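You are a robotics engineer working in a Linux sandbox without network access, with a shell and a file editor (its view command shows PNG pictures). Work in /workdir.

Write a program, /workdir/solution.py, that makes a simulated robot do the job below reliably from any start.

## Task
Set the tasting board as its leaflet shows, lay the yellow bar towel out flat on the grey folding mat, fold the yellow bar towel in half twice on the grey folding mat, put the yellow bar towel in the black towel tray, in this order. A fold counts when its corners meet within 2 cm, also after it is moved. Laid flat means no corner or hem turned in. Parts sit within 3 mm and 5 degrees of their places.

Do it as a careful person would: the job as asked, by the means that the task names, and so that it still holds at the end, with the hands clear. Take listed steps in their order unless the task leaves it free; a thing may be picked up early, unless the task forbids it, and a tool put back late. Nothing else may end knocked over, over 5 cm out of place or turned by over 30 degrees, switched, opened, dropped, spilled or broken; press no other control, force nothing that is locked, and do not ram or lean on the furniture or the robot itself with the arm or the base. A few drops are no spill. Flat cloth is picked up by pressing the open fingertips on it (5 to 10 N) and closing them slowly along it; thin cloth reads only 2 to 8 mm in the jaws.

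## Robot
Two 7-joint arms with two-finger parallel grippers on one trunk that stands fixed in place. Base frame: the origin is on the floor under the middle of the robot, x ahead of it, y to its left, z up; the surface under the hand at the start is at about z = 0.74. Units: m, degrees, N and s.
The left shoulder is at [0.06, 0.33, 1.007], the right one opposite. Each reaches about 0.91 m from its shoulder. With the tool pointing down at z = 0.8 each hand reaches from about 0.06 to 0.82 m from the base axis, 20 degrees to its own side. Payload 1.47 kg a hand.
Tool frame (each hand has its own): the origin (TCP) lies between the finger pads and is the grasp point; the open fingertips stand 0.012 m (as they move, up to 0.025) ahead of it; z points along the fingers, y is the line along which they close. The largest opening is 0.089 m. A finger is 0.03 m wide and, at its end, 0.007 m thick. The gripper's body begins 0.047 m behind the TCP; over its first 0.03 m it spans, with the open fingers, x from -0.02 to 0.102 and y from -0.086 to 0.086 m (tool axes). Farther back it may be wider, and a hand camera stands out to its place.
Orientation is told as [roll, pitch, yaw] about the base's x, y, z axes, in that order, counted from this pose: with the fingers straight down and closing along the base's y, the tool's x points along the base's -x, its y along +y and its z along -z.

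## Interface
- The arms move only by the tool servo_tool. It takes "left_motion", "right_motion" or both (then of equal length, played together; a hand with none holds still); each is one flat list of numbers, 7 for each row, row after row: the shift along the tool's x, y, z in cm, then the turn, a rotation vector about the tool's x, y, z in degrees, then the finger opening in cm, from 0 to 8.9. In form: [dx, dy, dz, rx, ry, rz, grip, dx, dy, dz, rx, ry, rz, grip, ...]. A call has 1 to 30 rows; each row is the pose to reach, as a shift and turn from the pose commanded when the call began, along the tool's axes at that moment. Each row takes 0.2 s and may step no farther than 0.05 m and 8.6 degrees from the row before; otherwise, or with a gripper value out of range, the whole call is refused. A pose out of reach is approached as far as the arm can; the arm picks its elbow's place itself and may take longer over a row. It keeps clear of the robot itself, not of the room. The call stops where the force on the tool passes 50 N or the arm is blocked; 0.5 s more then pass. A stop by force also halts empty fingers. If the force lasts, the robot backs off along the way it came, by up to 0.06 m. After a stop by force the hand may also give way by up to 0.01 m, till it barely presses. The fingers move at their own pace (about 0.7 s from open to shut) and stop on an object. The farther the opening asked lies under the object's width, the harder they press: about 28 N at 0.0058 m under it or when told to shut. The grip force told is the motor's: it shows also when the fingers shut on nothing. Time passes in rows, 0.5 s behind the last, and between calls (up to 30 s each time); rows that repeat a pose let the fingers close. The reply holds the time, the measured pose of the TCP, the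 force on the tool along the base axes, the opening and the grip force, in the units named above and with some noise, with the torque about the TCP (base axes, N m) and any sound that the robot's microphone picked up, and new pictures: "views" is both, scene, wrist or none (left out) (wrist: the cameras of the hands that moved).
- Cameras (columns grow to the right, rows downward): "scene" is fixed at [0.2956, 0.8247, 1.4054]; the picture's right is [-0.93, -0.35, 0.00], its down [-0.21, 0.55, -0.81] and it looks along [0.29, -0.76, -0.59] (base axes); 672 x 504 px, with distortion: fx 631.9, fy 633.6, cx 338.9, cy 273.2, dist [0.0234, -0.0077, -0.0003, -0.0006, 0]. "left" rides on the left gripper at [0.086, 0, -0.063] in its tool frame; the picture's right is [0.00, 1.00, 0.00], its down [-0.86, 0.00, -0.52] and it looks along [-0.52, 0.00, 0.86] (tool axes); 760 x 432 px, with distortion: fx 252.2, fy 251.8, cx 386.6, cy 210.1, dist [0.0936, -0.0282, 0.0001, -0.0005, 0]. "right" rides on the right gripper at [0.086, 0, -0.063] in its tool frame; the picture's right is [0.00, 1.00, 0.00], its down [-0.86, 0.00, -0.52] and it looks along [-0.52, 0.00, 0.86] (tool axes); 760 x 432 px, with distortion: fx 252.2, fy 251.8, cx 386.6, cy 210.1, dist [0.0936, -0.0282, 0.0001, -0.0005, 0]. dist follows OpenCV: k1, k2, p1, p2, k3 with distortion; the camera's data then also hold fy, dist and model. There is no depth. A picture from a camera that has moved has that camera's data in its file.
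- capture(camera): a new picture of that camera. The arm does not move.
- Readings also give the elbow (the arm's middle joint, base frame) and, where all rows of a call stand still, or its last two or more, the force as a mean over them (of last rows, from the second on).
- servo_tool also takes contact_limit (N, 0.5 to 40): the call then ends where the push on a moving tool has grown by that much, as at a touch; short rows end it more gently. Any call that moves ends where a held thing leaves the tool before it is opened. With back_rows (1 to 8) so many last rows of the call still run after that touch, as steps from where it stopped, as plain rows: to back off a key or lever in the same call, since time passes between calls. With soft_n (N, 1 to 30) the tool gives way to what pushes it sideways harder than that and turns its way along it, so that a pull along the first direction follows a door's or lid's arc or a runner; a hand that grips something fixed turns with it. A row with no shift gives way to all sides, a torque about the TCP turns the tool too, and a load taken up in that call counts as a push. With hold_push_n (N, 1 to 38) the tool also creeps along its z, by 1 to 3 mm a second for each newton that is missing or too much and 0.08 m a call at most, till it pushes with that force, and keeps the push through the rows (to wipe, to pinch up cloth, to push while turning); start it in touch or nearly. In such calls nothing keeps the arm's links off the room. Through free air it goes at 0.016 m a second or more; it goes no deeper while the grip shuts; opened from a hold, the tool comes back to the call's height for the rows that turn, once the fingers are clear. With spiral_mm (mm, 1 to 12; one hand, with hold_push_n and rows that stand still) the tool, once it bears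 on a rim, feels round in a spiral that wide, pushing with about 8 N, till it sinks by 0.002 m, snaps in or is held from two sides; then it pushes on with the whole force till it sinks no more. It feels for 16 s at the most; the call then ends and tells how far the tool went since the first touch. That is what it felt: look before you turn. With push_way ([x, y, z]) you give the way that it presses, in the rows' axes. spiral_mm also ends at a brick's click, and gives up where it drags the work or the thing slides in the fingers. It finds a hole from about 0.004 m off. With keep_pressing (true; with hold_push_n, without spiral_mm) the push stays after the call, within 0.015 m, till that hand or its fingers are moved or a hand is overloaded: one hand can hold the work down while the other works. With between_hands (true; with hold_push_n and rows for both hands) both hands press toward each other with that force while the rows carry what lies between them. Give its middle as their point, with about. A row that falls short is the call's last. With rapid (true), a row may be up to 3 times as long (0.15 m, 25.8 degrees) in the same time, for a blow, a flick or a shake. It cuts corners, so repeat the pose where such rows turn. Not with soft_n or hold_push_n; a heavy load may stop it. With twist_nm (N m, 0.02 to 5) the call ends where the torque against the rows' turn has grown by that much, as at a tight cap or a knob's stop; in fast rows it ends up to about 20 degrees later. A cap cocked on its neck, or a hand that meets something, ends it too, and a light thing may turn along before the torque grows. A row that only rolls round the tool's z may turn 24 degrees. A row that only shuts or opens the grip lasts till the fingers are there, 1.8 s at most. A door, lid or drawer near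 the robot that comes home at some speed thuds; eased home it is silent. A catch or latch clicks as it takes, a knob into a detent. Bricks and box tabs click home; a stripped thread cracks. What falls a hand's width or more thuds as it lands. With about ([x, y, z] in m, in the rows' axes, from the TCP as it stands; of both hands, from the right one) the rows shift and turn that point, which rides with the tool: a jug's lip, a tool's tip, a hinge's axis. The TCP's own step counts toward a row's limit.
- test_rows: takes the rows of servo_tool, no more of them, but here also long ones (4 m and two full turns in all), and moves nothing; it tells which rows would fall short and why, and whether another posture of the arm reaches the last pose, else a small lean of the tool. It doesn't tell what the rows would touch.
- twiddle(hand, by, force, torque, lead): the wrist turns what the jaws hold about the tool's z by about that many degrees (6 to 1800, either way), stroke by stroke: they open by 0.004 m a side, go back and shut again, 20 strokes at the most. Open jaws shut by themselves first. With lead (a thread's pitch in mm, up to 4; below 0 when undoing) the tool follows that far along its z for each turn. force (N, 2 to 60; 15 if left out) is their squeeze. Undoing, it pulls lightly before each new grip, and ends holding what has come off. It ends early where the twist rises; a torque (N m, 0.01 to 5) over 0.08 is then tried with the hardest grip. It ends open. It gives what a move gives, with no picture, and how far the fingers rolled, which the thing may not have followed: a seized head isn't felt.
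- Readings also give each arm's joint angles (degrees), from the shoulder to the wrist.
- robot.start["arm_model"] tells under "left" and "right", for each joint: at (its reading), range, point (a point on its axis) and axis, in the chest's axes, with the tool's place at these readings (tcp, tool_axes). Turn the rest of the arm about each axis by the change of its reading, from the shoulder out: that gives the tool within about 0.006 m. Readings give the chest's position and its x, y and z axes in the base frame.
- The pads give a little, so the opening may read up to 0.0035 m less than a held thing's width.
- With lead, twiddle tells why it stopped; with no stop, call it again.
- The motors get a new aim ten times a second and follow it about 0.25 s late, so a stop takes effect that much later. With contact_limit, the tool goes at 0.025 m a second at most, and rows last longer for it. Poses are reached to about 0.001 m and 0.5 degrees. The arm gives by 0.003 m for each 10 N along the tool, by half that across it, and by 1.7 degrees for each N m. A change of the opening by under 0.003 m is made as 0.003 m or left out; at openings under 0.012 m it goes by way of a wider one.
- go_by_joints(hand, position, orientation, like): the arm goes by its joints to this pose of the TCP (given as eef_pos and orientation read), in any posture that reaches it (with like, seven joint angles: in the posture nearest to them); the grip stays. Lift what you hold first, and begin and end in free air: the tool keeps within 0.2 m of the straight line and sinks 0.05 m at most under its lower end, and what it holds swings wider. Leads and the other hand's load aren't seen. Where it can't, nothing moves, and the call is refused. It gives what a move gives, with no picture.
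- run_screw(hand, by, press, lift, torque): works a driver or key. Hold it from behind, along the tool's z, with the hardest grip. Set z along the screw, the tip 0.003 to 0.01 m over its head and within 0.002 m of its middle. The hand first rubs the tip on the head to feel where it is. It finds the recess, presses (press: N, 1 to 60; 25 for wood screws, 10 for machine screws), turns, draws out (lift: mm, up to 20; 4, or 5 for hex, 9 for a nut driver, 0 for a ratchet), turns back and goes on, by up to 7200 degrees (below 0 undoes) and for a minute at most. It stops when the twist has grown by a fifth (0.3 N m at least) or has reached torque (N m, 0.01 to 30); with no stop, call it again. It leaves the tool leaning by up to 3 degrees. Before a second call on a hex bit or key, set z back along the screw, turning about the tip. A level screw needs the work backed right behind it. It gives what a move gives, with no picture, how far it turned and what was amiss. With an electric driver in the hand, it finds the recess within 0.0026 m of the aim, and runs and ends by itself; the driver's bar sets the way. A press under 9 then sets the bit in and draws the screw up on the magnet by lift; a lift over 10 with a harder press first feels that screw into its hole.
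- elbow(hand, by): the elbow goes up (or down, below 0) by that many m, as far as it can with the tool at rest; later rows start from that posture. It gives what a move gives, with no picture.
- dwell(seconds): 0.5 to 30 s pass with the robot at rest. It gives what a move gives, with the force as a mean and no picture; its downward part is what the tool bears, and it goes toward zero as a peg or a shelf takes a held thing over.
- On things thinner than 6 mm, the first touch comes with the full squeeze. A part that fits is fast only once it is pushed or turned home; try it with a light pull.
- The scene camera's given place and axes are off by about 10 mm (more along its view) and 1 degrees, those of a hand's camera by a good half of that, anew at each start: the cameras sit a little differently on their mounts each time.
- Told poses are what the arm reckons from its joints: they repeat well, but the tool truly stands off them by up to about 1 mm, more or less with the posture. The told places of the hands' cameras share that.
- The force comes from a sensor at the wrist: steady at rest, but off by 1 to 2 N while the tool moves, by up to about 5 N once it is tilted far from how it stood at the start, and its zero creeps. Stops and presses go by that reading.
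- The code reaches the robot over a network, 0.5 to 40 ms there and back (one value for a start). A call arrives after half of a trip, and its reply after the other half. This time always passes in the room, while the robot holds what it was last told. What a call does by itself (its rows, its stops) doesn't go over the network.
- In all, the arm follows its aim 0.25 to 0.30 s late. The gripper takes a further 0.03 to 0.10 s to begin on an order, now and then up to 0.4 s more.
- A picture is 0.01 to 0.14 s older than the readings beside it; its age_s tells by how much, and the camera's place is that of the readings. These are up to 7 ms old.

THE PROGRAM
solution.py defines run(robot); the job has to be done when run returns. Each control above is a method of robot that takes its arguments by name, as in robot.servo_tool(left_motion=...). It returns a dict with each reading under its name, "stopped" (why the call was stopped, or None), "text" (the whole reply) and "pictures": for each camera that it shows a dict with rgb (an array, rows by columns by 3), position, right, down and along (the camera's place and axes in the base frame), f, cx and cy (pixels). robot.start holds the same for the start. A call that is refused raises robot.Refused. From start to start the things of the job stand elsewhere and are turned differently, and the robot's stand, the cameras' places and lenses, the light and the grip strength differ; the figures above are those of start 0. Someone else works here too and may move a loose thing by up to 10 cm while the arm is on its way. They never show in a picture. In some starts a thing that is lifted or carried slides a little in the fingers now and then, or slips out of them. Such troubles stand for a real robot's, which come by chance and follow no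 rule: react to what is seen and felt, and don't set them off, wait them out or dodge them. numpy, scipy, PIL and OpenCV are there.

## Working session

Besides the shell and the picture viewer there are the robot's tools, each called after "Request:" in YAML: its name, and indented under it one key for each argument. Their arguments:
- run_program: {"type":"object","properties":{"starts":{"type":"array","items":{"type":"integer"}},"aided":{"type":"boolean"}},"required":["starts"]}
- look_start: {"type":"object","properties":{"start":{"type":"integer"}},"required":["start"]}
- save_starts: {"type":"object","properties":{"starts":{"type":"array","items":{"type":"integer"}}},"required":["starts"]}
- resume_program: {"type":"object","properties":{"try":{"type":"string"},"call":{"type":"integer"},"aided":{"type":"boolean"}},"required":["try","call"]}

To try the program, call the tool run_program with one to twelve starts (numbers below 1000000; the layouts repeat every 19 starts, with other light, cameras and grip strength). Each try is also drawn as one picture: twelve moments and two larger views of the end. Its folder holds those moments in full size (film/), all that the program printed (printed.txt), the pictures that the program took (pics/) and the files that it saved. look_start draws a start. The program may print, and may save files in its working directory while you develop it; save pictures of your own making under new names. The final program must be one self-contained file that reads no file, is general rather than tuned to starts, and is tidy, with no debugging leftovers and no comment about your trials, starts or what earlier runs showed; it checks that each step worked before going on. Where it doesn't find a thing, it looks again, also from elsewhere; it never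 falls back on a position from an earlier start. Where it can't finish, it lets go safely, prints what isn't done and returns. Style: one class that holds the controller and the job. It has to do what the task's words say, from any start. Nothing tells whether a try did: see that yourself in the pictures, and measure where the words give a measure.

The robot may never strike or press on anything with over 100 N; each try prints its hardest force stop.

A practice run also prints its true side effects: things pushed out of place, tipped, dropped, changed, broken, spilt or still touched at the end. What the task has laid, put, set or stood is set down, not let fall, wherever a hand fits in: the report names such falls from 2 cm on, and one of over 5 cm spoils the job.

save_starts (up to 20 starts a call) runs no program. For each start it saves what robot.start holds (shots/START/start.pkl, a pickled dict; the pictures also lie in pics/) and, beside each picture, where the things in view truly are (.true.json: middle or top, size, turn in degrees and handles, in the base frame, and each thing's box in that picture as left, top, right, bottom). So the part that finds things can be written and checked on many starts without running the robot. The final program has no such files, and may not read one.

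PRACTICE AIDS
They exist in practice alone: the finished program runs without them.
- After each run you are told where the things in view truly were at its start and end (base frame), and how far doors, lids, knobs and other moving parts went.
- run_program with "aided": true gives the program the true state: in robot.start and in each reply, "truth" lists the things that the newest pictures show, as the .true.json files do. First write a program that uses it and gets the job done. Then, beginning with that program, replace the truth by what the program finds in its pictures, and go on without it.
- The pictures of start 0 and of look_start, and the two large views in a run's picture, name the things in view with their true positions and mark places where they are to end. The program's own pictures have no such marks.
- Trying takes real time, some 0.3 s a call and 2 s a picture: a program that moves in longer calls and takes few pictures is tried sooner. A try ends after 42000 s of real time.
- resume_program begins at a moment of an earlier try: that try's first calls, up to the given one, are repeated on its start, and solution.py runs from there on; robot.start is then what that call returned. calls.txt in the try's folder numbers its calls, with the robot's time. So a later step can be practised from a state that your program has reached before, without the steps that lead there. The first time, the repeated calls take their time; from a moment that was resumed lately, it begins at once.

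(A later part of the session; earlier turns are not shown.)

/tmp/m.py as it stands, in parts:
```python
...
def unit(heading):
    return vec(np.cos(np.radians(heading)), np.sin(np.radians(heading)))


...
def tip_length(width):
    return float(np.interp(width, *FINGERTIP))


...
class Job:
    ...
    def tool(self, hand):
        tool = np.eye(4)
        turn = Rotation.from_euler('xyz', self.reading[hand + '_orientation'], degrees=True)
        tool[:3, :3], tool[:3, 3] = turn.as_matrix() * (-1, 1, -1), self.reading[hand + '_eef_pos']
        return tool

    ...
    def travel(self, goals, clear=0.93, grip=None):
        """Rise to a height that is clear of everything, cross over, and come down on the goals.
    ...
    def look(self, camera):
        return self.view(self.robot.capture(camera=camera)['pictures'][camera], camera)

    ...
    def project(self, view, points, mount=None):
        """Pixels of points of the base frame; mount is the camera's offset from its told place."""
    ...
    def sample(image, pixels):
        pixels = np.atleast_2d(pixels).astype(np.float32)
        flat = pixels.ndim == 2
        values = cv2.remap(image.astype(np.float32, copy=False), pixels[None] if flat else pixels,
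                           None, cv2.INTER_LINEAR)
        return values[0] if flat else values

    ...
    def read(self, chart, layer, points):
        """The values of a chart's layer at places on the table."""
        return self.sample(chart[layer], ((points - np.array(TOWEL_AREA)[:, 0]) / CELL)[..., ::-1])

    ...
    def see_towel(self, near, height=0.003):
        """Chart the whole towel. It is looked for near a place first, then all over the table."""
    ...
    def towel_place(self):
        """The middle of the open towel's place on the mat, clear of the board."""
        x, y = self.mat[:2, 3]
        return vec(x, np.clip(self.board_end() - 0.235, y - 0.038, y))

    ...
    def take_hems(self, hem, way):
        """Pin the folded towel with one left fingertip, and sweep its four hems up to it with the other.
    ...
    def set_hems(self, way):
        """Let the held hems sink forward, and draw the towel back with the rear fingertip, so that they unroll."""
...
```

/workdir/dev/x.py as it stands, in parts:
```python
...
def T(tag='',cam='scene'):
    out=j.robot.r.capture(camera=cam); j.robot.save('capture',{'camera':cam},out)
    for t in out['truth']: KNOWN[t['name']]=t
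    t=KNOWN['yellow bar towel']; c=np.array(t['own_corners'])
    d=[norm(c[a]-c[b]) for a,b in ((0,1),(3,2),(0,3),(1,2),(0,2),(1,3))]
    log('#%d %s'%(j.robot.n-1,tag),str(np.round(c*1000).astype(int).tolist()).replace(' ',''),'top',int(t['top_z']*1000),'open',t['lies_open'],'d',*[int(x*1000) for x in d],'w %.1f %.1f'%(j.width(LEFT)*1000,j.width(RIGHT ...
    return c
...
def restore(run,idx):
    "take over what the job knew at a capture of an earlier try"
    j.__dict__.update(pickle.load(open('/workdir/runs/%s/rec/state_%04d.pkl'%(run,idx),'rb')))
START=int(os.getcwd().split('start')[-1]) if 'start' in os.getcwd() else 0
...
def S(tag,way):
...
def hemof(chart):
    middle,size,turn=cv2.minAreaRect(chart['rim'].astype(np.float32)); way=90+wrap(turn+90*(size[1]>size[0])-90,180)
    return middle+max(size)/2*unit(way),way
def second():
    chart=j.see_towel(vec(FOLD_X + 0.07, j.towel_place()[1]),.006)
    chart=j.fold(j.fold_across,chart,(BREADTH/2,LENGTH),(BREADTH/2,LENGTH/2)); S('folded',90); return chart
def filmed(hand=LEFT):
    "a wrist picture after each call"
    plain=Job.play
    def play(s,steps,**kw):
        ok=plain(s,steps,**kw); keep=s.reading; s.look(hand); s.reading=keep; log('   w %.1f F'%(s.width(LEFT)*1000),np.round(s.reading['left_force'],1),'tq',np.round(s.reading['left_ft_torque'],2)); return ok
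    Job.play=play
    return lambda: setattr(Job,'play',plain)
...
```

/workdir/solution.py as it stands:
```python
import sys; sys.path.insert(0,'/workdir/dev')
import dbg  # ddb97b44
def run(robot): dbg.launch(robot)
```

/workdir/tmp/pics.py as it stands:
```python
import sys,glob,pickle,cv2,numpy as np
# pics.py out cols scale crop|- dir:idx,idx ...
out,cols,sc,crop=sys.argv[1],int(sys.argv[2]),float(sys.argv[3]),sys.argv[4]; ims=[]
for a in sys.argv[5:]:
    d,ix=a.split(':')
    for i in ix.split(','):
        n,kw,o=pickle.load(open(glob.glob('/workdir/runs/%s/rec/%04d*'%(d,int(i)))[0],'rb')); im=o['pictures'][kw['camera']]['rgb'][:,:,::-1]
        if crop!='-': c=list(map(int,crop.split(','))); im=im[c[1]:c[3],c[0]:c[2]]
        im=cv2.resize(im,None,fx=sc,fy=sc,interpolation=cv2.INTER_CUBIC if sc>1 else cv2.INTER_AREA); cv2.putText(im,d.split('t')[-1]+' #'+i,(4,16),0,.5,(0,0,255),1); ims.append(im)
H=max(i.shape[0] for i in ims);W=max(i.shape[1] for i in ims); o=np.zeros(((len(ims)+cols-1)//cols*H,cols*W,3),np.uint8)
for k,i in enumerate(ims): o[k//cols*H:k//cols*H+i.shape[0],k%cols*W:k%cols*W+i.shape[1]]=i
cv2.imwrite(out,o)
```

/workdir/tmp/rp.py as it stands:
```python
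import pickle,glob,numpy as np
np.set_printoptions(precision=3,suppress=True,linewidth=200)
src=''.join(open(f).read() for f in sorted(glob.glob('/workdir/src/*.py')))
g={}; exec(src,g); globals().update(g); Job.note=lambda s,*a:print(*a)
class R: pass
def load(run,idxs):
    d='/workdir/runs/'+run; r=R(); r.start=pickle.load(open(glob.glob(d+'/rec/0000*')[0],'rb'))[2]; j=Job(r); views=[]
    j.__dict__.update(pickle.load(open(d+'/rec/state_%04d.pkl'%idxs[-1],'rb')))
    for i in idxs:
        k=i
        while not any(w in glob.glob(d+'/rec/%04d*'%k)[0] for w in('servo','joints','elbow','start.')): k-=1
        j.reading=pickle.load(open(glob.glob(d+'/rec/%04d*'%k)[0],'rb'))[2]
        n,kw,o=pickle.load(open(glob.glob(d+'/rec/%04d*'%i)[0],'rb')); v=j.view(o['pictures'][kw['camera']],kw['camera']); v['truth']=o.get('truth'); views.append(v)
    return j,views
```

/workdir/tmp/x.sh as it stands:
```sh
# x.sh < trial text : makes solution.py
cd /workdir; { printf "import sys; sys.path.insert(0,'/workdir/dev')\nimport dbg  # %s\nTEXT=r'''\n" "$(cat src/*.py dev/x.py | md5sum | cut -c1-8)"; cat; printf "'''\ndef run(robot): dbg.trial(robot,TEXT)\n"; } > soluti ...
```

```bash
cd /workdir && sed -n 1,110p src/30_see.py; cat src/20_arms.py | sed -n 1,175p
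```

```text
    # ------------------------------------------------------------------ pictures

    def look(self, camera):
        return self.view(self.robot.capture(camera=camera)['pictures'][camera], camera)

    def view(self, picture, camera):
        """A picture with its camera's data and colour maps. The grey fingers tell the camera's colour cast."""
        view = dict(picture, camera=camera, tool=self.tool(camera), width=self.width(camera))
        view['axes'] = np.array([picture['right'], picture['down'], picture['along']])
        view['free'] = ~self.shadow(view, [(self.fingers(view['width']), view['tool'])])
        image = cv2.GaussianBlur(picture['rgb'].astype(np.float32), (0, 0), 0.7)
        self.greys[camera].append(np.median(image[ndimage.binary_erosion(~view['free'], iterations=10)], 0) + 1)
        cast = np.median([grey / grey.mean() for grey in self.greys[camera]], 0) / FINGER_COLOUR
        view['image'] = image / np.float32(cast / cast.mean()) ** 0.8
        hue, sat, _ = cv2.split(cv2.cvtColor(view['image'] / 255, cv2.COLOR_RGB2HSV))
        value = image.max(2) / 255
        hue -= 8 * ramp(value, 0.92, 1) * (hue < 36)    # Glare turns orange toward yellow.
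        for name, (middle, spread, least) in HUES.items():
            view[name] = ramp(abs(wrap(hue - middle)), 1.5 * spread, spread) * ramp(sat, least / 2, least)
        view['white'] = ramp(sat, 0.24, 0.12) * ramp(value, 0.2, 0.35)
        weakest = view['image'].min(2)
        view['pale'] = view['white'] * ramp(weakest / np.percentile(weakest, 99.8), 0.4, 0.9)
        red, _, blue = cv2.split(view['image'])
        cool = (blue - red) / (blue + red + 30)
        view['blue'] = ramp(cool - np.percentile(cool, 90), -0.11, -0.05)
        view['dark'] = ramp(value / np.percentile(value, 70), 0.9, 0.4)
        slopes = [cv2.Sobel(view['image'], -1, *way) for way in ((1, 0), (0, 1))]
        view['edge'] = ramp(norm(np.dstack(slopes), axis=2) / 8, 3, 15)
        return view

    @staticmethod
    def fingers(width):
        """The shape of the fingers in the tool's frame."""
        tip = tip_length(width)
        return {'solids': [np.array([(x, side * (width / 2 + y), tip - back)
                                     for back, thick in ((0, 0.007), (0.04, 0.02), (0.075, 0.04))
                                     for x in (-0.015, 0.015) for y in (0, thick)]) for side in (1, -1)]}

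    def project(self, view, points, mount=None):
        """Pixels of points of the base frame; mount is the camera's offset from its told place."""
        mount = self.mount[view['camera']] if mount is None else mount
        seen = (np.asarray(points) - view['position']) @ view['axes'].T - mount[3:]
        seen = seen @ cv2.Rodrigues(mount[:3])[0]
        depth = np.maximum(seen[..., 2], 1e-3)
        x, y = seen[..., 0] / depth, seen[..., 1] / depth
        k1, k2, p1, p2, _ = view['dist']
        r2 = np.minimum(x * x + y * y, 3.2)
        gain = 1 + k1 * r2 + k2 * r2 * r2
        return np.stack([view['f'] * (x * gain + 2 * p1 * x * y + p2 * (r2 + 2 * x * x)) + view['cx'],
                         view['fy'] * (y * gain + p1 * (r2 + 2 * y * y) + 2 * p2 * x * y) + view['cy']], -1)

    @staticmethod
    def sample(image, pixels):
        pixels = np.atleast_2d(pixels).astype(np.float32)
        flat = pixels.ndim == 2
        values = cv2.remap(image.astype(np.float32, copy=False), pixels[None] if flat else pixels,
                           None, cv2.INTER_LINEAR)
        return values[0] if flat else values

    def shadow(self, view, things, margin=3):
        """Mask of the pixels that the given (shape, pose) pairs cover."""
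        mask = np.zeros(view['rgb'].shape[:2], np.uint8)
        for shape, pose in things:
            for solid in shape['solids']:
                pixels = np.clip(self.project(view, carry(pose, solid)), -5000, 5000)
                cv2.fillConvexPoly(mask, cv2.convexHull(pixels.round().astype(np.int32)), 1)
        return cv2.dilate(mask, np.ones((2 * margin + 1,) * 2, np.uint8)) > 0

    def outline(self, view, shape, pose):
        """Short pieces (start, end; own frame) of the edges that a shape shows in a view."""
        def pieces(line):
            counts = np.ceil(norm(np.diff(line, axis=0), axis=1) / shape['step'] + 1e-9).astype(int)
            marks = np.r_[0, np.cumsum(counts)]
            cuts = np.stack([np.interp(np.arange(marks[-1] + 1), marks, column) for column in line.T], 1)
            return np.stack([cuts[:-1], cuts[1:]], 1)

        def outside(edges, covers):
            for j in covers:
                corners = pixels[j][hulls[j]]
                sides = np.roll(corners, -1, 0) - corners
                offsets = self.project(view, carry(pose, edges.mean(1)))[:, None] - corners
                beyond = offsets[..., 0] * sides[:, 1] - offsets[..., 1] * sides[:, 0]
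                edges = edges[(beyond > 0.3 * norm(sides, axis=1)).any(1)]
            return edges

        solids = shape['solids']
        pixels = [self.project(view, carry(pose, solid)).astype(np.float32) for solid in solids]
        hulls = [cv2.convexHull(corners, returnPoints=False).ravel() for corners in pixels]
        every = range(len(solids))
        return np.concatenate(
            [outside(pieces(line), [j for j in every if solids[j][0, 2] >= line[0, 2]]) for line in shape['lines']]
            + [outside(pieces(solids[i][np.r_[hulls[i], hulls[i][0]]]), [j for j in every if j != i]) for i in every])

    def match(self, view, edges, free, reach, slide):
        """For each piece of edge the nearest edge in the picture: its pixel, normal and weight."""
        start, end = self.project(view, edges).transpose(1, 0, 2)
        middle, along = (start + end) / 2, end - start
        normal = along[:, ::-1] * (1, -1) / (norm(along, axis=1, keepdims=True) + 1e-9)
        shown = (self.sample(free, middle) > 0.99) & (norm(along, axis=1) > 0.5)
        shown &= ((middle > 4) & (middle < vec(*free.shape[::-1]) - 5)).all(1)
        if slide and shown.any():
            shifts = np.array(list(itertools.product(range(-slide, slide + 1), repeat=2)))
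            spots = middle[shown] + shifts[:, None]
            step = self.sample(view['image'], spots + normal[shown]) - self.sample(view['image'], spots - normal[shown])
            middle = middle + shifts[np.minimum(norm(step, axis=-1), 40).mean(1).argmax()]
        offsets = np.arange(-reach - 1, reach + 1.01, 0.5)
        profile = self.sample(view['image'], middle[:, None] + normal[:, None] * offsets[:, None])
        slope = norm(profile[:, 2:] - profile[:, :-2], axis=-1)
        before, here, after, offsets = slope[:, :-2], slope[:, 1:-1], slope[:, 2:], offsets[2:-2]
        peak = (here >= before) & (here >= after)
class Job:
    """The arms' controller, the eyes and the steps of the job. A step that fails raises RuntimeError."""

    def __init__(self, robot):
        self.robot = robot
        self.reading = robot.start
        self.grip = {hand: self.width(hand) for hand in HANDS}
        self.told = {hand: unmatrix(self.tool(hand), self.wrist_yaw(hand)) for hand in HANDS}
        self.mount = {hand: np.zeros(6) for hand in HANDS}
        self.greys = {hand: [] for hand in HANDS}
        self.dice = np.random.default_rng(0)
        self.board = self.mat = self.tray = None
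        self.parts = {}
        self.held = None
        self.laid_corners = []
        self.undone = STEPS

    # ------------------------------------------------------------------ arms

    def tool(self, hand):
        tool = np.eye(4)
        turn = Rotation.from_euler('xyz', self.reading[hand + '_orientation'], degrees=True)
        tool[:3, :3], tool[:3, 3] = turn.as_matrix() * (-1, 1, -1), self.reading[hand + '_eef_pos']
        return tool

    def wrist_yaw(self, hand):
        """Roughly the hand's yaw, counted through whole turns as the last joint stands."""
        return easy_yaw(hand, self.reading[hand + '_eef_pos']) + SIDE[hand] * self.reading[hand + '_joint angles'][6]

    def pose(self, hand):
        return unmatrix(self.tool(hand), self.told[hand][3])

    def shifted(self, hand, xy=(0, 0), up=0.0):
        return self.told[hand] + (*xy, up, 0, 0, 0)

    def width(self, hand):
        return self.reading[hand + '_width']

    @staticmethod
    def rows(origin, steps):
        """The controller's rows for (pose, opening) steps."""
        rows = []
        for pose, width in steps:
            step = np.linalg.inv(matrix(origin)) @ matrix(pose)
            turn = Rotation.from_matrix(step[:3, :3]).as_rotvec(degrees=True)
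            rows += [*step[:3, 3] * 100, *turn, np.clip(width * 100, 0, 8.9)]
        return [float(number) for number in rows]

    def play(self, steps, **options):
        """Run each hand's steps, all hands together. Returns whether they ran to their end."""
        for first in range(0, min(map(len, steps.values())), 30):
            batch = {hand: steps[hand][first:first + 30] for hand in steps}
            motions = {hand + '_motion': self.rows(self.told[hand], batch[hand]) for hand in steps}
            try:
                self.reading = self.robot.servo_tool(**motions, **options)
            except self.robot.Refused as error:
                raise RuntimeError('a move is refused') from error
            ended = self.reading['stopped'] or 'out of reach' in self.reading['text']
            for hand in steps:
                goal, self.grip[hand] = batch[hand][-1]
                self.told[hand][3] = min((pose for pose, _ in batch[hand][::-1]),
                                         key=lambda pose: norm(matrix(pose) - self.tool(hand)))[3]
                error = self.pose(hand) - goal
                self.told[hand] = goal + error * (1 if ended or options or norm(error[:3]) > 0.003 else 0.3)
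            if ended:
                return False
        return True

    def steps(self, ways, pace=0.04, rest=0, ease=True):
        """Even steps from where the hands are through their waypoints, which they pass together."""
        knots = {hand: np.array([self.told[hand], *way]) for hand, way in ways.items()}
        legs = np.diff(list(knots.values()), axis=1)
        cost = np.maximum(norm(legs[..., :3], axis=2) / pace, norm(legs[..., 3:], axis=2) / 7.5).max(0) + 1e-6
        marks = np.r_[0, np.cumsum(cost)]
        speed = np.ones(int(np.ceil(marks[-1])))
        if ease and len(speed) > 1:
            speed = np.r_[0.25, 0.6, speed[2:], 0.75, 0.45, 0.15]
        times = np.r_[np.cumsum(speed) / speed.sum(), np.ones(rest)] * marks[-1]
        return {hand: [(pose, self.grip[hand]) for pose in np.stack([np.interp(times, marks, k) for k in way.T], 1)]
                for hand, way in knots.items()}

    def move(self, ways, pace=0.04, rest=0, grip=None):
        """Take the hands through their waypoints, pace metres a row, and rest for some rows. True if they got there."""
        if grip is not None:
            self.grip.update(dict.fromkeys(ways, grip))
        return self.play(self.steps(ways, pace, rest))

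    def go(self, hand, *way, **options):
        return self.move({hand: way or [self.told[hand]]}, **options)

    def feel(self, hand, pose, force, pace=0.004):
        """Go toward a pose until something is touched. Returns whether it was."""
        self.play(self.steps({hand: [pose]}, pace, ease=False), contact_limit=force)
        return bool(self.reading['stopped'])

    def reaches(self, hand, *way):
        """Whether the hand can follow this way from where it is."""
        steps = self.steps({hand: way}, ease=False)[hand]
        steps = steps[::-1][::len(steps) // 30 + 1][::-1]
        reply = self.robot.test_rows(**{hand + '_motion': self.rows(self.told[hand], steps)})
        return 'would fall short' not in reply['text']

    def travel(self, goals, clear=0.93, grip=None):
        """Rise to a height that is clear of everything, cross over, and come down on the goals.

        An arm that has become twisted is straightened if its hand ends empty and high over the table.
        """
        def high(hand, pose):
            far = norm(pose[:2] - SHOULDER[hand]) > 0.66
            return pose if pose[2] >= clear else aim(pose, clear, pose[3], pose[4:] * far)

        ways = {hand: [high(hand, self.told[hand]), high(hand, goal), goal] for hand, goal in goals.items()}
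        through = self.move(ways, rest=1, grip=grip)
        if self.reading['stopped']:
            return False
        for hand, goal in goals.items():
            if not through and (norm(self.pose(hand) - goal) > 8 or norm(self.pose(hand)[:3] - goal[:3]) > 0.02):
                self.untangle(hand, goal[3])
                self.go(hand, high(hand, goal), goal, rest=1)
            twisted = abs(self.reading[hand + '_joint angles'][2]) > 20
            if twisted and self.pose(hand)[2] > 1 and not (self.held or self.holds(hand)):
                self.unwind(hand, goal)
        return through or all(norm(self.pose(hand)[:3] - goal[:3]) < 0.005 for hand, goal in goals.items())

    def untangle(self, hand, yaw):
        """Draw a hand toward its shoulder, and give its arm an easy posture there."""
        xy = SHOULDER[hand] + 0.42 * unit(heading(self.told[hand][:2] - SHOULDER[hand]))
        near = 0.8 * self.told[hand][:2] + 0.2 * xy
        self.go(hand, aim(near, max(self.told[hand][2], 0.9), self.told[hand][3]), aim(xy, 1.02, self.told[hand][3]))
        if self.pose(hand)[2] > 0.95:
            self.unwind(hand, aim(xy, 1.02, easy_yaw(hand, xy) + np.clip(yaw - easy_yaw(hand, xy), -150, 150)))

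    def unwind(self, hand, pose):
        """Go by the joints to a pose in free air, in the posture that has the elbow on top."""
        way = heading(pose[:2] - SHOULDER[hand])
        like = vec(-way * SIDE[hand], -17, 0, 120, 0, 75, (pose[3] - easy_yaw(hand, pose)) * SIDE[hand])
        turn = Rotation.from_matrix(matrix(pose)[:3, :3] * (-1, 1, -1)).as_euler('xyz', degrees=True)
        try:
            self.reading = self.robot.go_by_joints(hand=hand, position=pose[:3].tolist(), orientation=turn.tolist(),
                                                   like=like.tolist())
        except self.robot.Refused:
            return
        self.told[hand] = unmatrix(self.tool(hand), self.wrist_yaw(hand))
```

```bash
cd /workdir && cat tmp/reg3.py; cat tmp/ed.py; cat dev/dbg.py; du -sh runs; df -h . | tail -1
```

```text
import sys,re,os,random,json,time
exec(open('tmp/rp.py').read())
old={}; exec(''.join(open(f).read() for f in sorted(glob.glob('/workdir/src_bak_148/*.py'))),old)
if sys.argv[1]=='list': items=[tuple(x) for x in json.load(open(sys.argv[2]))]
else:
    items=[]
    for d in sorted(sum((glob.glob('runs/%s*'%p) for p in sys.argv[2:]),[])):
        if not os.path.exists(d+'/log.txt'): continue
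        L=open(d+'/log.txt').read().split('\n'); ix=[]
        for a,b in zip(L,L[1:]):
            if ' look ' in a and re.search(r'flat\?| corner |middles|FOLD|lifter|goal|hems|in tray|not where',b): ix.append(int(a.split()[0][1:]))
        random.seed(1); ix=ix[:1]+random.sample(ix[1:],min(len(ix[1:]),int(sys.argv[1])))
        items+=[(d[5:],i) for i in ix]
bad=[];ims=[]
for r,i in items:
    try: j,(v,)=load(r,[i])
    except Exception as e: continue
    n_,kw_,o_=pickle.load(open(glob.glob('runs/%s/rec/%04d*'%(r,i))[0],'rb')); a=old['Job'].chart(j,old['Job'].view(j,o_['pictures'][kw_['camera']],kw_['camera'])); b=j.chart(v)
    if a is None and b is None: continue
    z=np.zeros((a or b)['cloth'].shape,bool); ca,cb=(z if c is None else c['cloth'] for c in (a,b))
    dif=ndimage.binary_opening(ca^cb,iterations=1).sum()
    if dif>12:
        bad.append((r,i)); lev=j.level(v,v['image'],TOWEL_AREA,.003,CELL).astype(np.uint8)
        lev[ca&~ndimage.binary_erosion(ca)]=(255,0,0); lev[cb&~ndimage.binary_erosion(cb)]=(0,0,255)
        c=np.argwhere(ca^cb).mean(0).astype(int); c=np.clip(c,130,np.array(ca.shape)-130)
        im=np.ascontiguousarray(lev[c[0]-130:c[0]+130,c[1]-130:c[1]+130][::-1,::-1,::-1]); cv2.putText(im,'%s/%s #%d %d'%(r[:3],r[-3:],i,dif),(2,12),0,.4,(0,255,0)); ims.append((dif,im))
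print(len(items),len(bad)); 
if sys.argv[1]!='list': json.dump(bad,open('tmp/bad.json','w'))
ims=[m for _,m in sorted(ims,key=lambda t:-t[0])][:24]; ims+=[ims[0]*0]*(-len(ims)%6)
cv2.imwrite('tmp/a.png',np.vstack([np.hstack(ims[k:k+6]) for k in range(0,len(ims),6)]))
import glob
def rep(a,b):
    hits=[f for f in glob.glob('/workdir/src/*.py') if a in open(f).read()]
    assert len(hits)==1 and open(hits[0]).read().count(a)==1,(hits,a)
    s=open(hits[0]).read(); open(hits[0],'w').write(s.replace(a,b))
def between(a,b,new):
    "replace from a up to (not including) b"
    hits=[f for f in glob.glob('/workdir/src/*.py') if a in open(f).read()]; assert len(hits)==1,(hits,a)
    s=open(hits[0]).read(); i=s.index(a); k=s.index(b,i+1) if b else len(s); open(hits[0],'w').write(s[:i]+new+s[k:])
"Records every call so that a try can be replayed offline."
import pickle, numpy as np, os, glob, traceback, time
np.set_printoptions(precision=3,suppress=True,linewidth=220)
def log(*a):
    with open('log.txt','a') as f: print(*[round(x,3) if isinstance(x,float) else x for x in a],file=f)
class Rec:
    def __init__(s,r):
        s.r=r; s.Refused=r.Refused; s.start=r.start; s.n=0; os.makedirs('rec',exist_ok=True); s.save('start',{},r.start)
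    job=None
    def save(s,name,kw,out):
        pickle.dump((name,kw,dict(out)),open('rec/%04d_%s.pkl'%(s.n,name),'wb'))
        if s.job and name=='capture': pickle.dump({k:v for k,v in s.job.__dict__.items() if k not in('robot','reading')},open('rec/state_%04d.pkl'%s.n,'wb'))
        s.n+=1
    def __getattr__(s,name):
        def f(**kw):
            out=getattr(s.r,name)(**kw); s.save(name,kw,out)
            if name=='capture':
                t=[t for t in out.get('truth') or [] if 'towel' in t['name'] and 'own_corners' in t]
                if t:
                    c=np.array(t[0]['own_corners']); d=[np.linalg.norm(c[a]-c[b]) for a,b in ((0,1),(3,2),(0,3),(1,2),(0,2),(1,3))]
                    t=[str(np.round(c*1000).astype(int).tolist()).replace(' ',''),'top',int(t[0]['top_z']*1000),'open',t[0]['lies_open'],'d',*[int(x*1000) for x in d]]
                log('#%d look'%(s.n-1),kw['camera'],*t)
            elif name=='servo_tool':
                ex=[l for l in out['text'].split('\n') if ':' not in l or len(l)>110]
                if ex and 'as much as was asked' not in ex[0] and 'contact_limit' not in kw: log('#%d !!'%(s.n-1),str(ex)[:300])
            elif name=='test_rows' and 'short' in out['text']: log('#%d test'%(s.n-1),out['text'].replace('\n',' ')[:400])
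            return out
        return f
def launch(robot,step=None):
    src=''.join(open(f).read() for f in sorted(glob.glob('/workdir/src/*.py'))); open('main.py','w').write(src)
    g={}; exec(compile(src,'main.py','exec'),g); g['Job'].note=lambda s,*a:log('  t%.0f'%s.reading['time_s'],*a); g['print']=lambda *a:(log('PRINT',*a),print(*a))
    try:
        r=Rec(robot); j=r.job=g['Job'](r)
        if step: step(j,g)
        else: j.run()
    except Exception as e: log(traceback.format_exc()); print('EXC',repr(e)[:100])
def trial(robot,text):
    "Run the text with src and dev/x.py in its namespace; j is the job."
    def step(j,g):
        g.update(j=j,log=log); exec(compile(open('/workdir/dev/x.py').read(),'x.py','exec'),g); exec(compile(text,'trial','exec'),g)
    launch(robot,step)
19G	runs
/dev/vda        252G   20G   62G  25% /
```

```bash
cd /workdir && cp -r src src_bak_176 && sh tmp/x.sh <<'E'
IDX={518:292,521:292}
restore('176_start%d'%START,IDX[START])
lay=Job.lay_end
def lay2(s,goal):
    t=s.told[RIGHT]
    for d,z,lean in (((-.05,.25),.93,(25,-50)),((-.02,.2),.93,(20,-65))):
        s.travel({LEFT:aim(t[:2]+d,z,180,lean)},grip=OPEN); s.look(LEFT)
    s.look(RIGHT); T('scene')
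    s.travel({LEFT:REST[LEFT]})
    lay(s,goal)
Job.lay_end=lay2
cl=Job.clasp
def cl2(s,corner):
    plain=Job.play
    def play(s,steps,**kw):
        ok=plain(s,steps,**kw); keep=s.reading; s.look(RIGHT); s.look(LEFT); T(); s.reading=keep; return ok
    Job.play=play
    try: return cl(s,corner)
    finally: Job.play=plain
Job.clasp=cl2
second()
E
```

```text
(no output)
```

Request:
resume_program:
  try: "176_start518"
  call: 292
  aided: true

```text
start 518: the program ran to its end; ended at 613 s after 57 calls; force stops 0; side effects: none; picture: runs/177_start518/film.png
truly, at the start (base frame, m): tasting board middle [0.421, 0.146, 0.752], turned -84.0 degrees; orange tasting cup middle [0.258, 0.206, 0.766], turned 91.0 degrees; orange name sign middle [0.282, 0.427, 0.78], turned -8.0 degrees; green tasting cup middle [0.234, 0.364, 0.766], turned -144.0 degrees; green name sign middle [0.314, 0.289, 0.78], turned 112.0 degrees; purple tasting cup middle [0.261, 0.136, 0.766], turned 3.0 degrees; purple name sign middle [0.318, 0.133, 0.78], turned -104.0 degrees; cocoa shaker middle [0.342, 0.428, 0.769], turned -96.0 degrees; yellow bar towel middle [0.634, -0.071, 0.744], its own corners [[0.592, 0.116, 0.741], [0.657, -0.024, 0.743], [0.652, -0.153, 0.743], [0.588, 0.05, 0.742]], 44% lying open; grey folding mat top [0.37, -0.15, 0.74], turned 90.0 degrees; black towel tray inside top [0.62, 0.305, 0.744], turned 90.0 degrees; black towel tray middle [0.62, 0.305, 0.752], turned -90.0 degrees
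truly, at the end (base frame, m): tasting board middle [0.41, 0.179, 0.752], turned -83.0 degrees; orange tasting cup middle [0.381, 0.264, 0.778], turned 69.0 degrees; orange name sign middle [0.436, 0.271, 0.789], turned -83.0 degrees; green tasting cup middle [0.389, 0.198, 0.778], turned 124.0 degrees; green name sign middle [0.444, 0.206, 0.789], turned 97.0 degrees; purple tasting cup middle [0.398, 0.133, 0.778], turned -38.0 degrees; purple name sign middle [0.452, 0.141, 0.789], turned -83.0 degrees; cocoa shaker middle [0.451, 0.079, 0.781], turned 162.0 degrees; yellow bar towel middle [0.427, -0.174, 0.746], its own corners [[0.485, -0.081, 0.749], [0.485, -0.086, 0.748], [0.484, -0.07, 0.749], [0.486, -0.072, 0.741]], 27% lying open; grey folding mat top [0.37, -0.15, 0.74], turned 90.0 degrees; black towel tray inside top [0.62, 0.305, 0.744], turned 90.0 degrees
```

```bash
cd /workdir && grep -v " look " runs/177_start518/log.txt | cut -c1-200; grep " look " runs/177_start518/log.txt | cut -d' ' -f1,3 | tr '\n' ' '
```

```text
  t526 lifter 1.28 2.3
#14  [[396,-383,776],[414,-383,774],[484,-10,750],[486,-12,741]] top 904 open 0.37 d 18 9 383 380 384 379 w 2.3 59.7
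#19  [[396,-383,776],[414,-383,774],[484,-10,750],[486,-12,741]] top 904 open 0.37 d 18 9 383 380 384 379 w 2.3 59.7
#23  [[396,-383,776],[414,-383,774],[484,-10,750],[486,-12,741]] top 904 open 0.37 d 18 9 383 380 384 379 w 2.3 59.7
#27  [[412,-392,778],[425,-385,774],[484,-10,750],[486,-12,741]] top 904 open 0.37 d 15 9 388 380 389 379 w 2.3 19.7
#31  [[418,-391,779],[434,-388,777],[484,-10,750],[486,-12,741]] top 904 open 0.38 d 16 9 386 382 387 381 w 2.3 2.3
  t546 clasp 2.3
  t566 goal [485.987 -70.162] 174.886
#44 scene [[483,-379,937],[484,-337,929],[484,-71,750],[486,-73,741]] top 942 open 0.37 d 42 9 363 320 360 324 w 88.7 2.3
  t613 FOLD [-4.716 -4.158  4.097  7.674  7.306]
#56 S folded [485 -77 747] al [-4 -9  7  5] lat [ 0  0  1 -1] z [9 8 9 1] max 16 w 88.7 88.7 F [ 0.5 -0.4 -0.1] tray [0, 0]
#2 right #5 left #12 right #13 left #17 right #18 left #21 right #22 left #25 right #26 left #29 right #30 left #37 left #40 left #42 left #43 right #55 right 
```

```bash
cd /workdir && python tmp/pics.py tmp/a.png 3 0.85 - 177_start518:17,21,25,18,22,30,40,42,43
```

```text
(no output)
```

View /workdir/tmp/a.png

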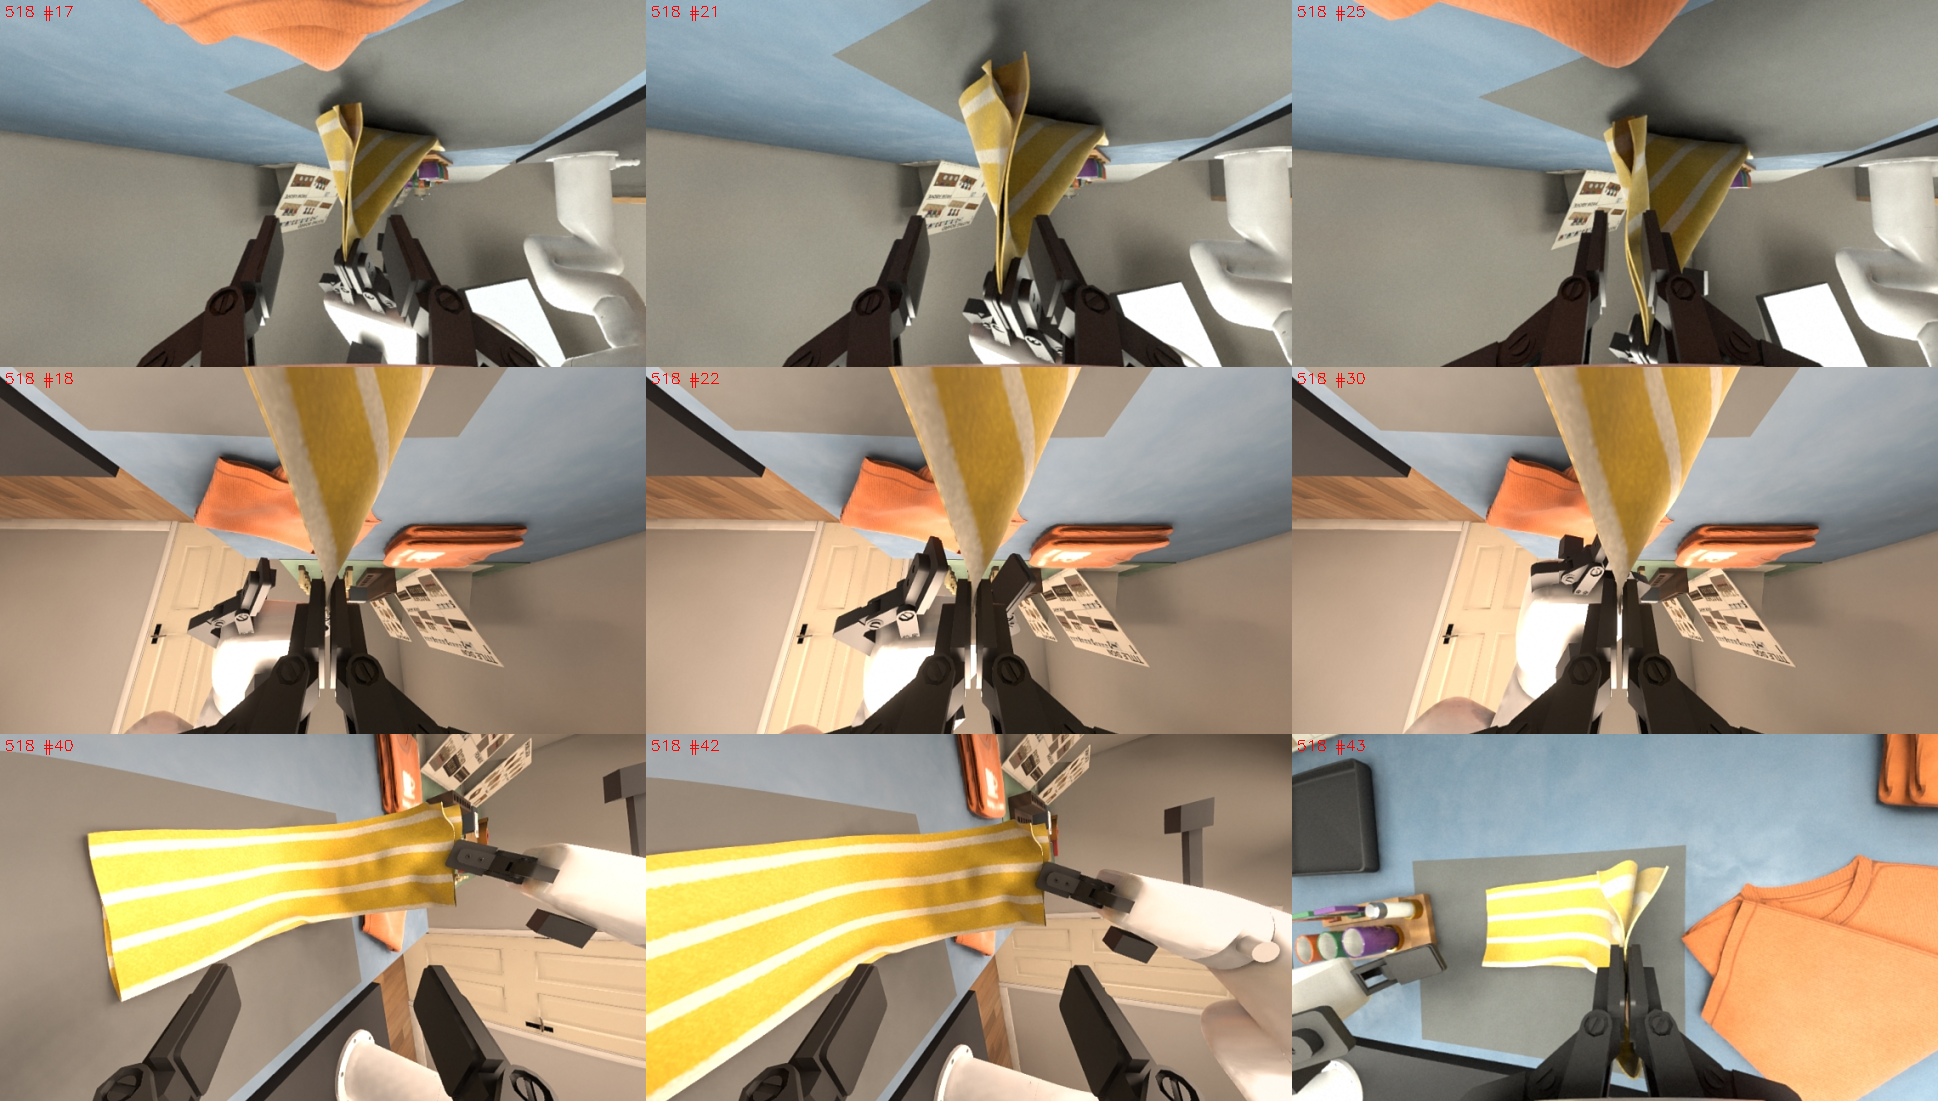

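```bash
cd /workdir && cat > tmp/sv.py <<'E'
import sys
exec(open('tmp/rp.py').read())
tiles=[]
for spec in sys.argv[1:]:
    r,idx=spec.split(':')
    for i in map(int,idx.split(',')):
        j,(v,)=load(r,[i]); tool=j.tool(RIGHT); cos,sin=unit(28)
        tip=tool[:3,3]+tool[:3,2]*tip_length(0)
        inward=cos*tool[:3,2]-sin*tool[:3,0]; fold=-cos*tool[:3,0]-sin*tool[:3,2]
        d,a=np.meshgrid(np.arange(.06,-.06,-.0005),np.arange(-.1,.1,.0005),indexing='ij')
        im=j.sample(v['image'],j.project(v,tip-d[...,None]*inward+a[...,None]*fold))
        red,green,blue=cv2.split(im); tint=(1.8*green-.8*red-blue)/(red+green+20)*(red>.8*green)
        im=im.clip(0,255).astype(np.uint8); im[::20,::4]=(255,0,0); im[120,::2]=(0,0,255); im[::2,200]=(0,0,255)
        cv2.putText(im,'%s #%d'%(r,i),(5,14),0,.45,(0,0,255),1)
        tiles.append(np.hstack([im,np.repeat((tint*800).clip(0,255).astype(np.uint8)[...,None],3,2)]))
while len(tiles)%2: tiles.append(tiles[0]*0)
cv2.imwrite('tmp/a.png',np.vstack([np.hstack(tiles[i:i+2]) for i in range(0,len(tiles),2)])[...,::-1])
E
python tmp/sv.py 177_start518:40,42
```

```text
(no output)
```

View /workdir/tmp/a.png

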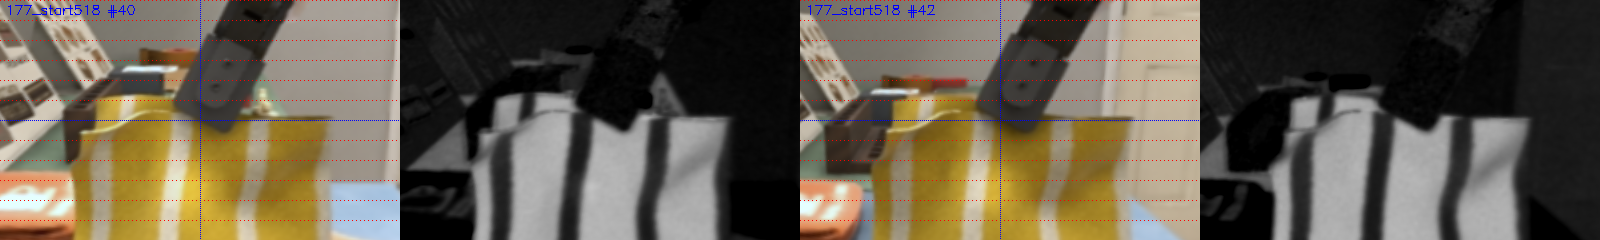

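```bash
cd /workdir && sh tmp/x.sh <<'E'
restore('176_start521',322)
chart=j.see_towel(vec(FOLD_X + 0.07, j.towel_place()[1]),.01); hem,way=hemof(chart); S('before',90)
stop=filmed()
j.take_hems(hem,way); S('nip',90)
j.set_hems(way); S('set',90); stop()
chart=j.see_towel(vec(FOLD_X + 0.07, j.towel_place()[1]),.01); hem,way=hemof(chart)
stop=filmed()
j.take_hems(hem,way); S('nip',90)
j.set_hems(way); S('set',90); stop()
E
```

```text
(no output)
```

Request:
resume_program:
  try: "176_start521"
  call: 322
  aided: true

```text
start 521: the program ran to its end; ended at 660 s after 60 calls; force stops 0; side effects: none; picture: runs/178_start521/film.png
truly, at the start (base frame, m): tasting board middle [0.465, 0.11, 0.752], turned 91.0 degrees; orange tasting cup middle [0.345, 0.154, 0.766], turned 91.0 degrees; orange name sign middle [0.254, 0.303, 0.78], turned 66.0 degrees; green tasting cup middle [0.35, 0.36, 0.766], turned 62.0 degrees; green name sign middle [0.287, 0.183, 0.78], turned -108.0 degrees; purple tasting cup middle [0.352, 0.242, 0.766], turned 69.0 degrees; purple name sign middle [0.3, 0.071, 0.78], turned -131.0 degrees; cocoa shaker middle [0.363, 0.087, 0.769], turned 92.0 degrees; yellow bar towel middle [0.706, -0.099, 0.744], its own corners [[0.659, 0.087, 0.741], [0.73, -0.049, 0.743], [0.726, -0.18, 0.743], [0.657, 0.02, 0.742]], 44% lying open; grey folding mat top [0.42, -0.2, 0.74], turned 90.0 degrees; black towel tray inside top [0.67, 0.255, 0.744], turned 90.0 degrees; black towel tray middle [0.67, 0.255, 0.752], turned -90.0 degrees
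truly, at the end (base frame, m): tasting board middle [0.469, 0.151, 0.752], turned 87.0 degrees; orange tasting cup middle [0.483, 0.063, 0.778], turned 38.0 degrees; orange name sign middle [0.429, 0.065, 0.789], turned -93.0 degrees; green tasting cup middle [0.486, 0.128, 0.778], turned -43.0 degrees; green name sign middle [0.431, 0.131, 0.789], turned -92.0 degrees; purple tasting cup middle [0.489, 0.194, 0.778], turned -4.0 degrees; purple name sign middle [0.434, 0.196, 0.789], turned -93.0 degrees; cocoa shaker middle [0.446, 0.258, 0.781], turned 18.0 degrees; yellow bar towel middle [0.427, -0.197, 0.746], its own corners [[0.485, -0.096, 0.747], [0.483, -0.096, 0.746], [0.489, -0.102, 0.742], [0.491, -0.106, 0.741]], 26% lying open; grey folding mat top [0.42, -0.2, 0.74], turned 90.0 degrees; black towel tray inside top [0.67, 0.255, 0.744], turned 90.0 degrees; orange t-shirt middle [0.41, -0.605, 0.749], its own corners (two of the hem, then the upper outer ends) [[0.438, -0.589, 0.748], [0.516, -0.511, 0.755], [0.49, -0.829, 0.741], [0.511, -0.538, 0.748]], the middle of its top edge [0.534, -0.574, 0.742], 46% lying open
```

```bash
cd /workdir && cut -c1-190 runs/178_start521/log.txt
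```

```text
#2 look right [[483,-99,751],[478,-102,746],[485,-105,743],[485,-104,741]] top 777 open 0.26 d 7 2 11 8 10 8
#3 S before [ 483 -102  745] al [ 3  1 -3 -2] lat [ 0  5 -2 -2] z [11  6  3  1] max 11 w 88.8 88.4 F [-0.6 -0.7 -0.5] tray [0, 0]
#5 look left [[483,-99,751],[478,-102,746],[485,-105,743],[485,-104,741]] top 777 open 0.26 d 7 2 11 8 10 8
   w 54.8 F [-0.7 -0.6 -0.6] tq [ 0.09 -0.08  0.01]
#7 look left [[483,-99,751],[478,-102,746],[485,-105,743],[485,-104,741]] top 777 open 0.26 d 7 2 11 8 10 8
#9 look left [[483,-99,751],[478,-102,746],[485,-105,743],[485,-104,741]] top 777 open 0.26 d 7 2 11 8 10 8
   w 54.8 F [-0.6 -0.6 -0.6] tq [ 0.1  -0.08  0.01]
#11 look left [[484,-100,752],[478,-103,746],[486,-106,743],[485,-104,741]] top 777 open 0.26 d 9 3 11 9 11 8
   w 54.8 F [-0.5 -0.9  0.2] tq [ 0.08 -0.07  0.01]
#13 look left [[486,-132,779],[481,-119,767],[486,-117,757],[481,-112,746]] top 779 open 0.24 d 18 13 38 11 26 22
   w 13.2 F [-1.   5.  10.1] tq [ 0.31 -0.02  0.  ]
#15 look left [[484,-132,778],[476,-122,762],[481,-120,750],[477,-119,741]] top 780 open 0.24 d 20 9 39 13 30 21
   w 8.4 F [-0.8 -1.1  0.1] tq [ 0.11 -0.09  0.07]
  t611 nip 8.4
#17 look left [[488,-123,776],[480,-117,765],[480,-117,749],[475,-118,741]] top 784 open 0.24 d 14 9 37 16 28 24
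   w 7.6 F [-0.3 -0.8 -0.9] tq [ 0.09 -0.03  0.02]
  t613 nip 7.6
#19 look left [[489,-113,791],[479,-108,781],[479,-107,770],[474,-108,760]] top 802 open 0.24 d 15 11 34 11 24 21
   w 7.6 F [-0.6 -1.  -0.4] tq [ 0.13 -0.06  0.04]
  t615 hems [ 422.93  -101.293] 94.16 11.0 7.6
#20 S nip [ 480 -109  776] al [-4  1  2  1] lat [-9  1  1  6] z [51 41 30 20] max 34 w 7.6 55.5 F [-0.6 -1.  -0.4] tray [0, 0]
#22 look left [[490,-123,786],[480,-111,776],[481,-107,762],[476,-106,752]] top 793 open 0.23 d 18 11 40 14 30 24
   w 7.6 F [-0.7 -0.7 -0.6] tq [ 0.07 -0.08  0.01]
#24 look left [[488,-95,751],[483,-95,748],[488,-98,742],[485,-99,741]] top 777 open 0.26 d 5 3 11 8 9 8
   w 50.4 F [-0.6 -0.7 -0.3] tq [ 0.12 -0.07 -0.04]
#26 look left [[488,-95,751],[485,-96,747],[491,-99,743],[488,-100,741]] top 777 open 0.26 d 5 3 11 7 9 7
   w 50.4 F [-0.4 -0.7  0.4] tq [ 0.12 -0.05 -0.02]
  t620 set 5.555
#28 look left [[488,-103,751],[485,-104,748],[490,-107,743],[488,-107,741]] top 777 open 0.26 d 4 2 10 7 9 8
   w 50.8 F [-0.6 -0.4  2. ] tq [ 0.08 -0.05 -0.02]
#30 look left [[488,-103,750],[485,-104,748],[491,-107,743],[488,-108,741]] top 777 open 0.27 d 3 3 10 8 8 8
   w 50.4 F [-0.5 -0.7 -0.1] tq [ 0.1  -0.05 -0.03]
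#31 S set [ 488 -106  746] al [ 3  2 -2 -3] lat [ 0  3 -3  0] z [10  8  3  1] max 10 w 50.4 55.5 F [-0.5 -0.7 -0.1] tray [0, 0]
#34 look right [[488,-103,750],[485,-104,748],[491,-107,743],[488,-108,741]] top 777 open 0.27 d 3 3 10 8 8 8
#36 look left [[488,-103,750],[485,-104,748],[491,-107,743],[488,-108,741]] top 777 open 0.27 d 3 3 10 8 8 8
   w 54.8 F [-0.6 -1.  -0.4] tq [ 0.16 -0.07  0.  ]
#38 look left [[488,-103,750],[485,-104,748],[491,-107,743],[488,-108,741]] top 777 open 0.27 d 3 3 10 8 8 8
#40 look left [[488,-103,750],[485,-104,748],[491,-107,743],[488,-108,741]] top 777 open 0.27 d 3 3 10 8 8 8
   w 54.8 F [-0.6 -0.9 -0.6] tq [ 0.13 -0.06  0.01]
#42 look left [[488,-103,750],[485,-104,748],[491,-107,743],[488,-108,741]] top 777 open 0.27 d 3 3 10 8 8 8
   w 54.8 F [-0.6 -1.2  0.5] tq [ 0.14 -0.08  0.  ]
#44 look left [[489,-123,780],[478,-107,748],[485,-111,742],[479,-109,741]] top 783 open 0.24 d 37 6 42 10 40 7
   w 12.8 F [-0.6  3.8  9.9] tq [ 0.27  0.03 -0.01]
#46 look left [[488,-131,782],[472,-111,748],[478,-116,741],[472,-116,741]] top 786 open 0.23 d 42 6 46 10 44 8
   w 6.8 F [-0.8 -1.   1.1] tq [ 0.12 -0.1   0.03]
  t647 nip 6.8
#48 look left [[488,-119,801],[474,-105,768],[478,-110,762],[468,-109,754]] top 807 open 0.22 d 38 12 52 8 41 15
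   w 6.8 F [-0.4 -1.2 -0.6] tq [ 0.16 -0.06  0.02]
  t650 hems [ 422.354 -102.982] 92.77 7.0 6.8
#49 S nip [ 477 -111  771] al [-8  6  1  2] lat [-11   3  -1   9] z [61 28 22 14] max 52 w 6.8 54.8 F [-0.4 -1.2 -0.6] tray [0, 0]
#51 look left [[488,-131,798],[473,-105,768],[478,-108,760],[469,-107,752]] top 801 open 0.22 d 42 12 55 9 45 16
   w 6.8 F [-0.3 -0.9 -0.5] tq [ 0.11 -0.04  0.01]
#53 look left [[485,-88,747],[482,-87,746],[488,-93,742],[491,-97,741]] top 777 open 0.26 d 3 5 12 9 7 14
   w 49.6 F [-0.4 -0.8  0. ] tq [ 0.13 -0.05 -0.03]
#55 look left [[485,-88,747],[483,-88,746],[489,-94,742],[491,-97,741]] top 777 open 0.26 d 2 3 12 9 8 13
   w 49.2 F [-1.  -0.3  1.7] tq [ 0.09 -0.06 -0.04]
  t655 set 4.755
#57 look left [[485,-96,748],[483,-96,746],[489,-102,742],[491,-105,741]] top 777 open 0.26 d 2 3 12 9 9 13
   w 50.0 F [ 0.  -0.5  2.3] tq [ 0.07 -0.06 -0.02]
#59 look left [[485,-96,747],[483,-96,746],[489,-102,742],[491,-106,741]] top 777 open 0.26 d 2 4 13 9 8 13
   w 49.6 F [-0.8 -0.7 -0.1] tq [ 0.12 -0.1  -0.05]
#60 S set [ 487 -100  744] al [ 4  4 -2 -6] lat [ 2  4 -2 -4] z [7 6 2 1] max 13 w 49.6 54.8 F [-0.8 -0.7 -0.1] tray [0, 0]
```

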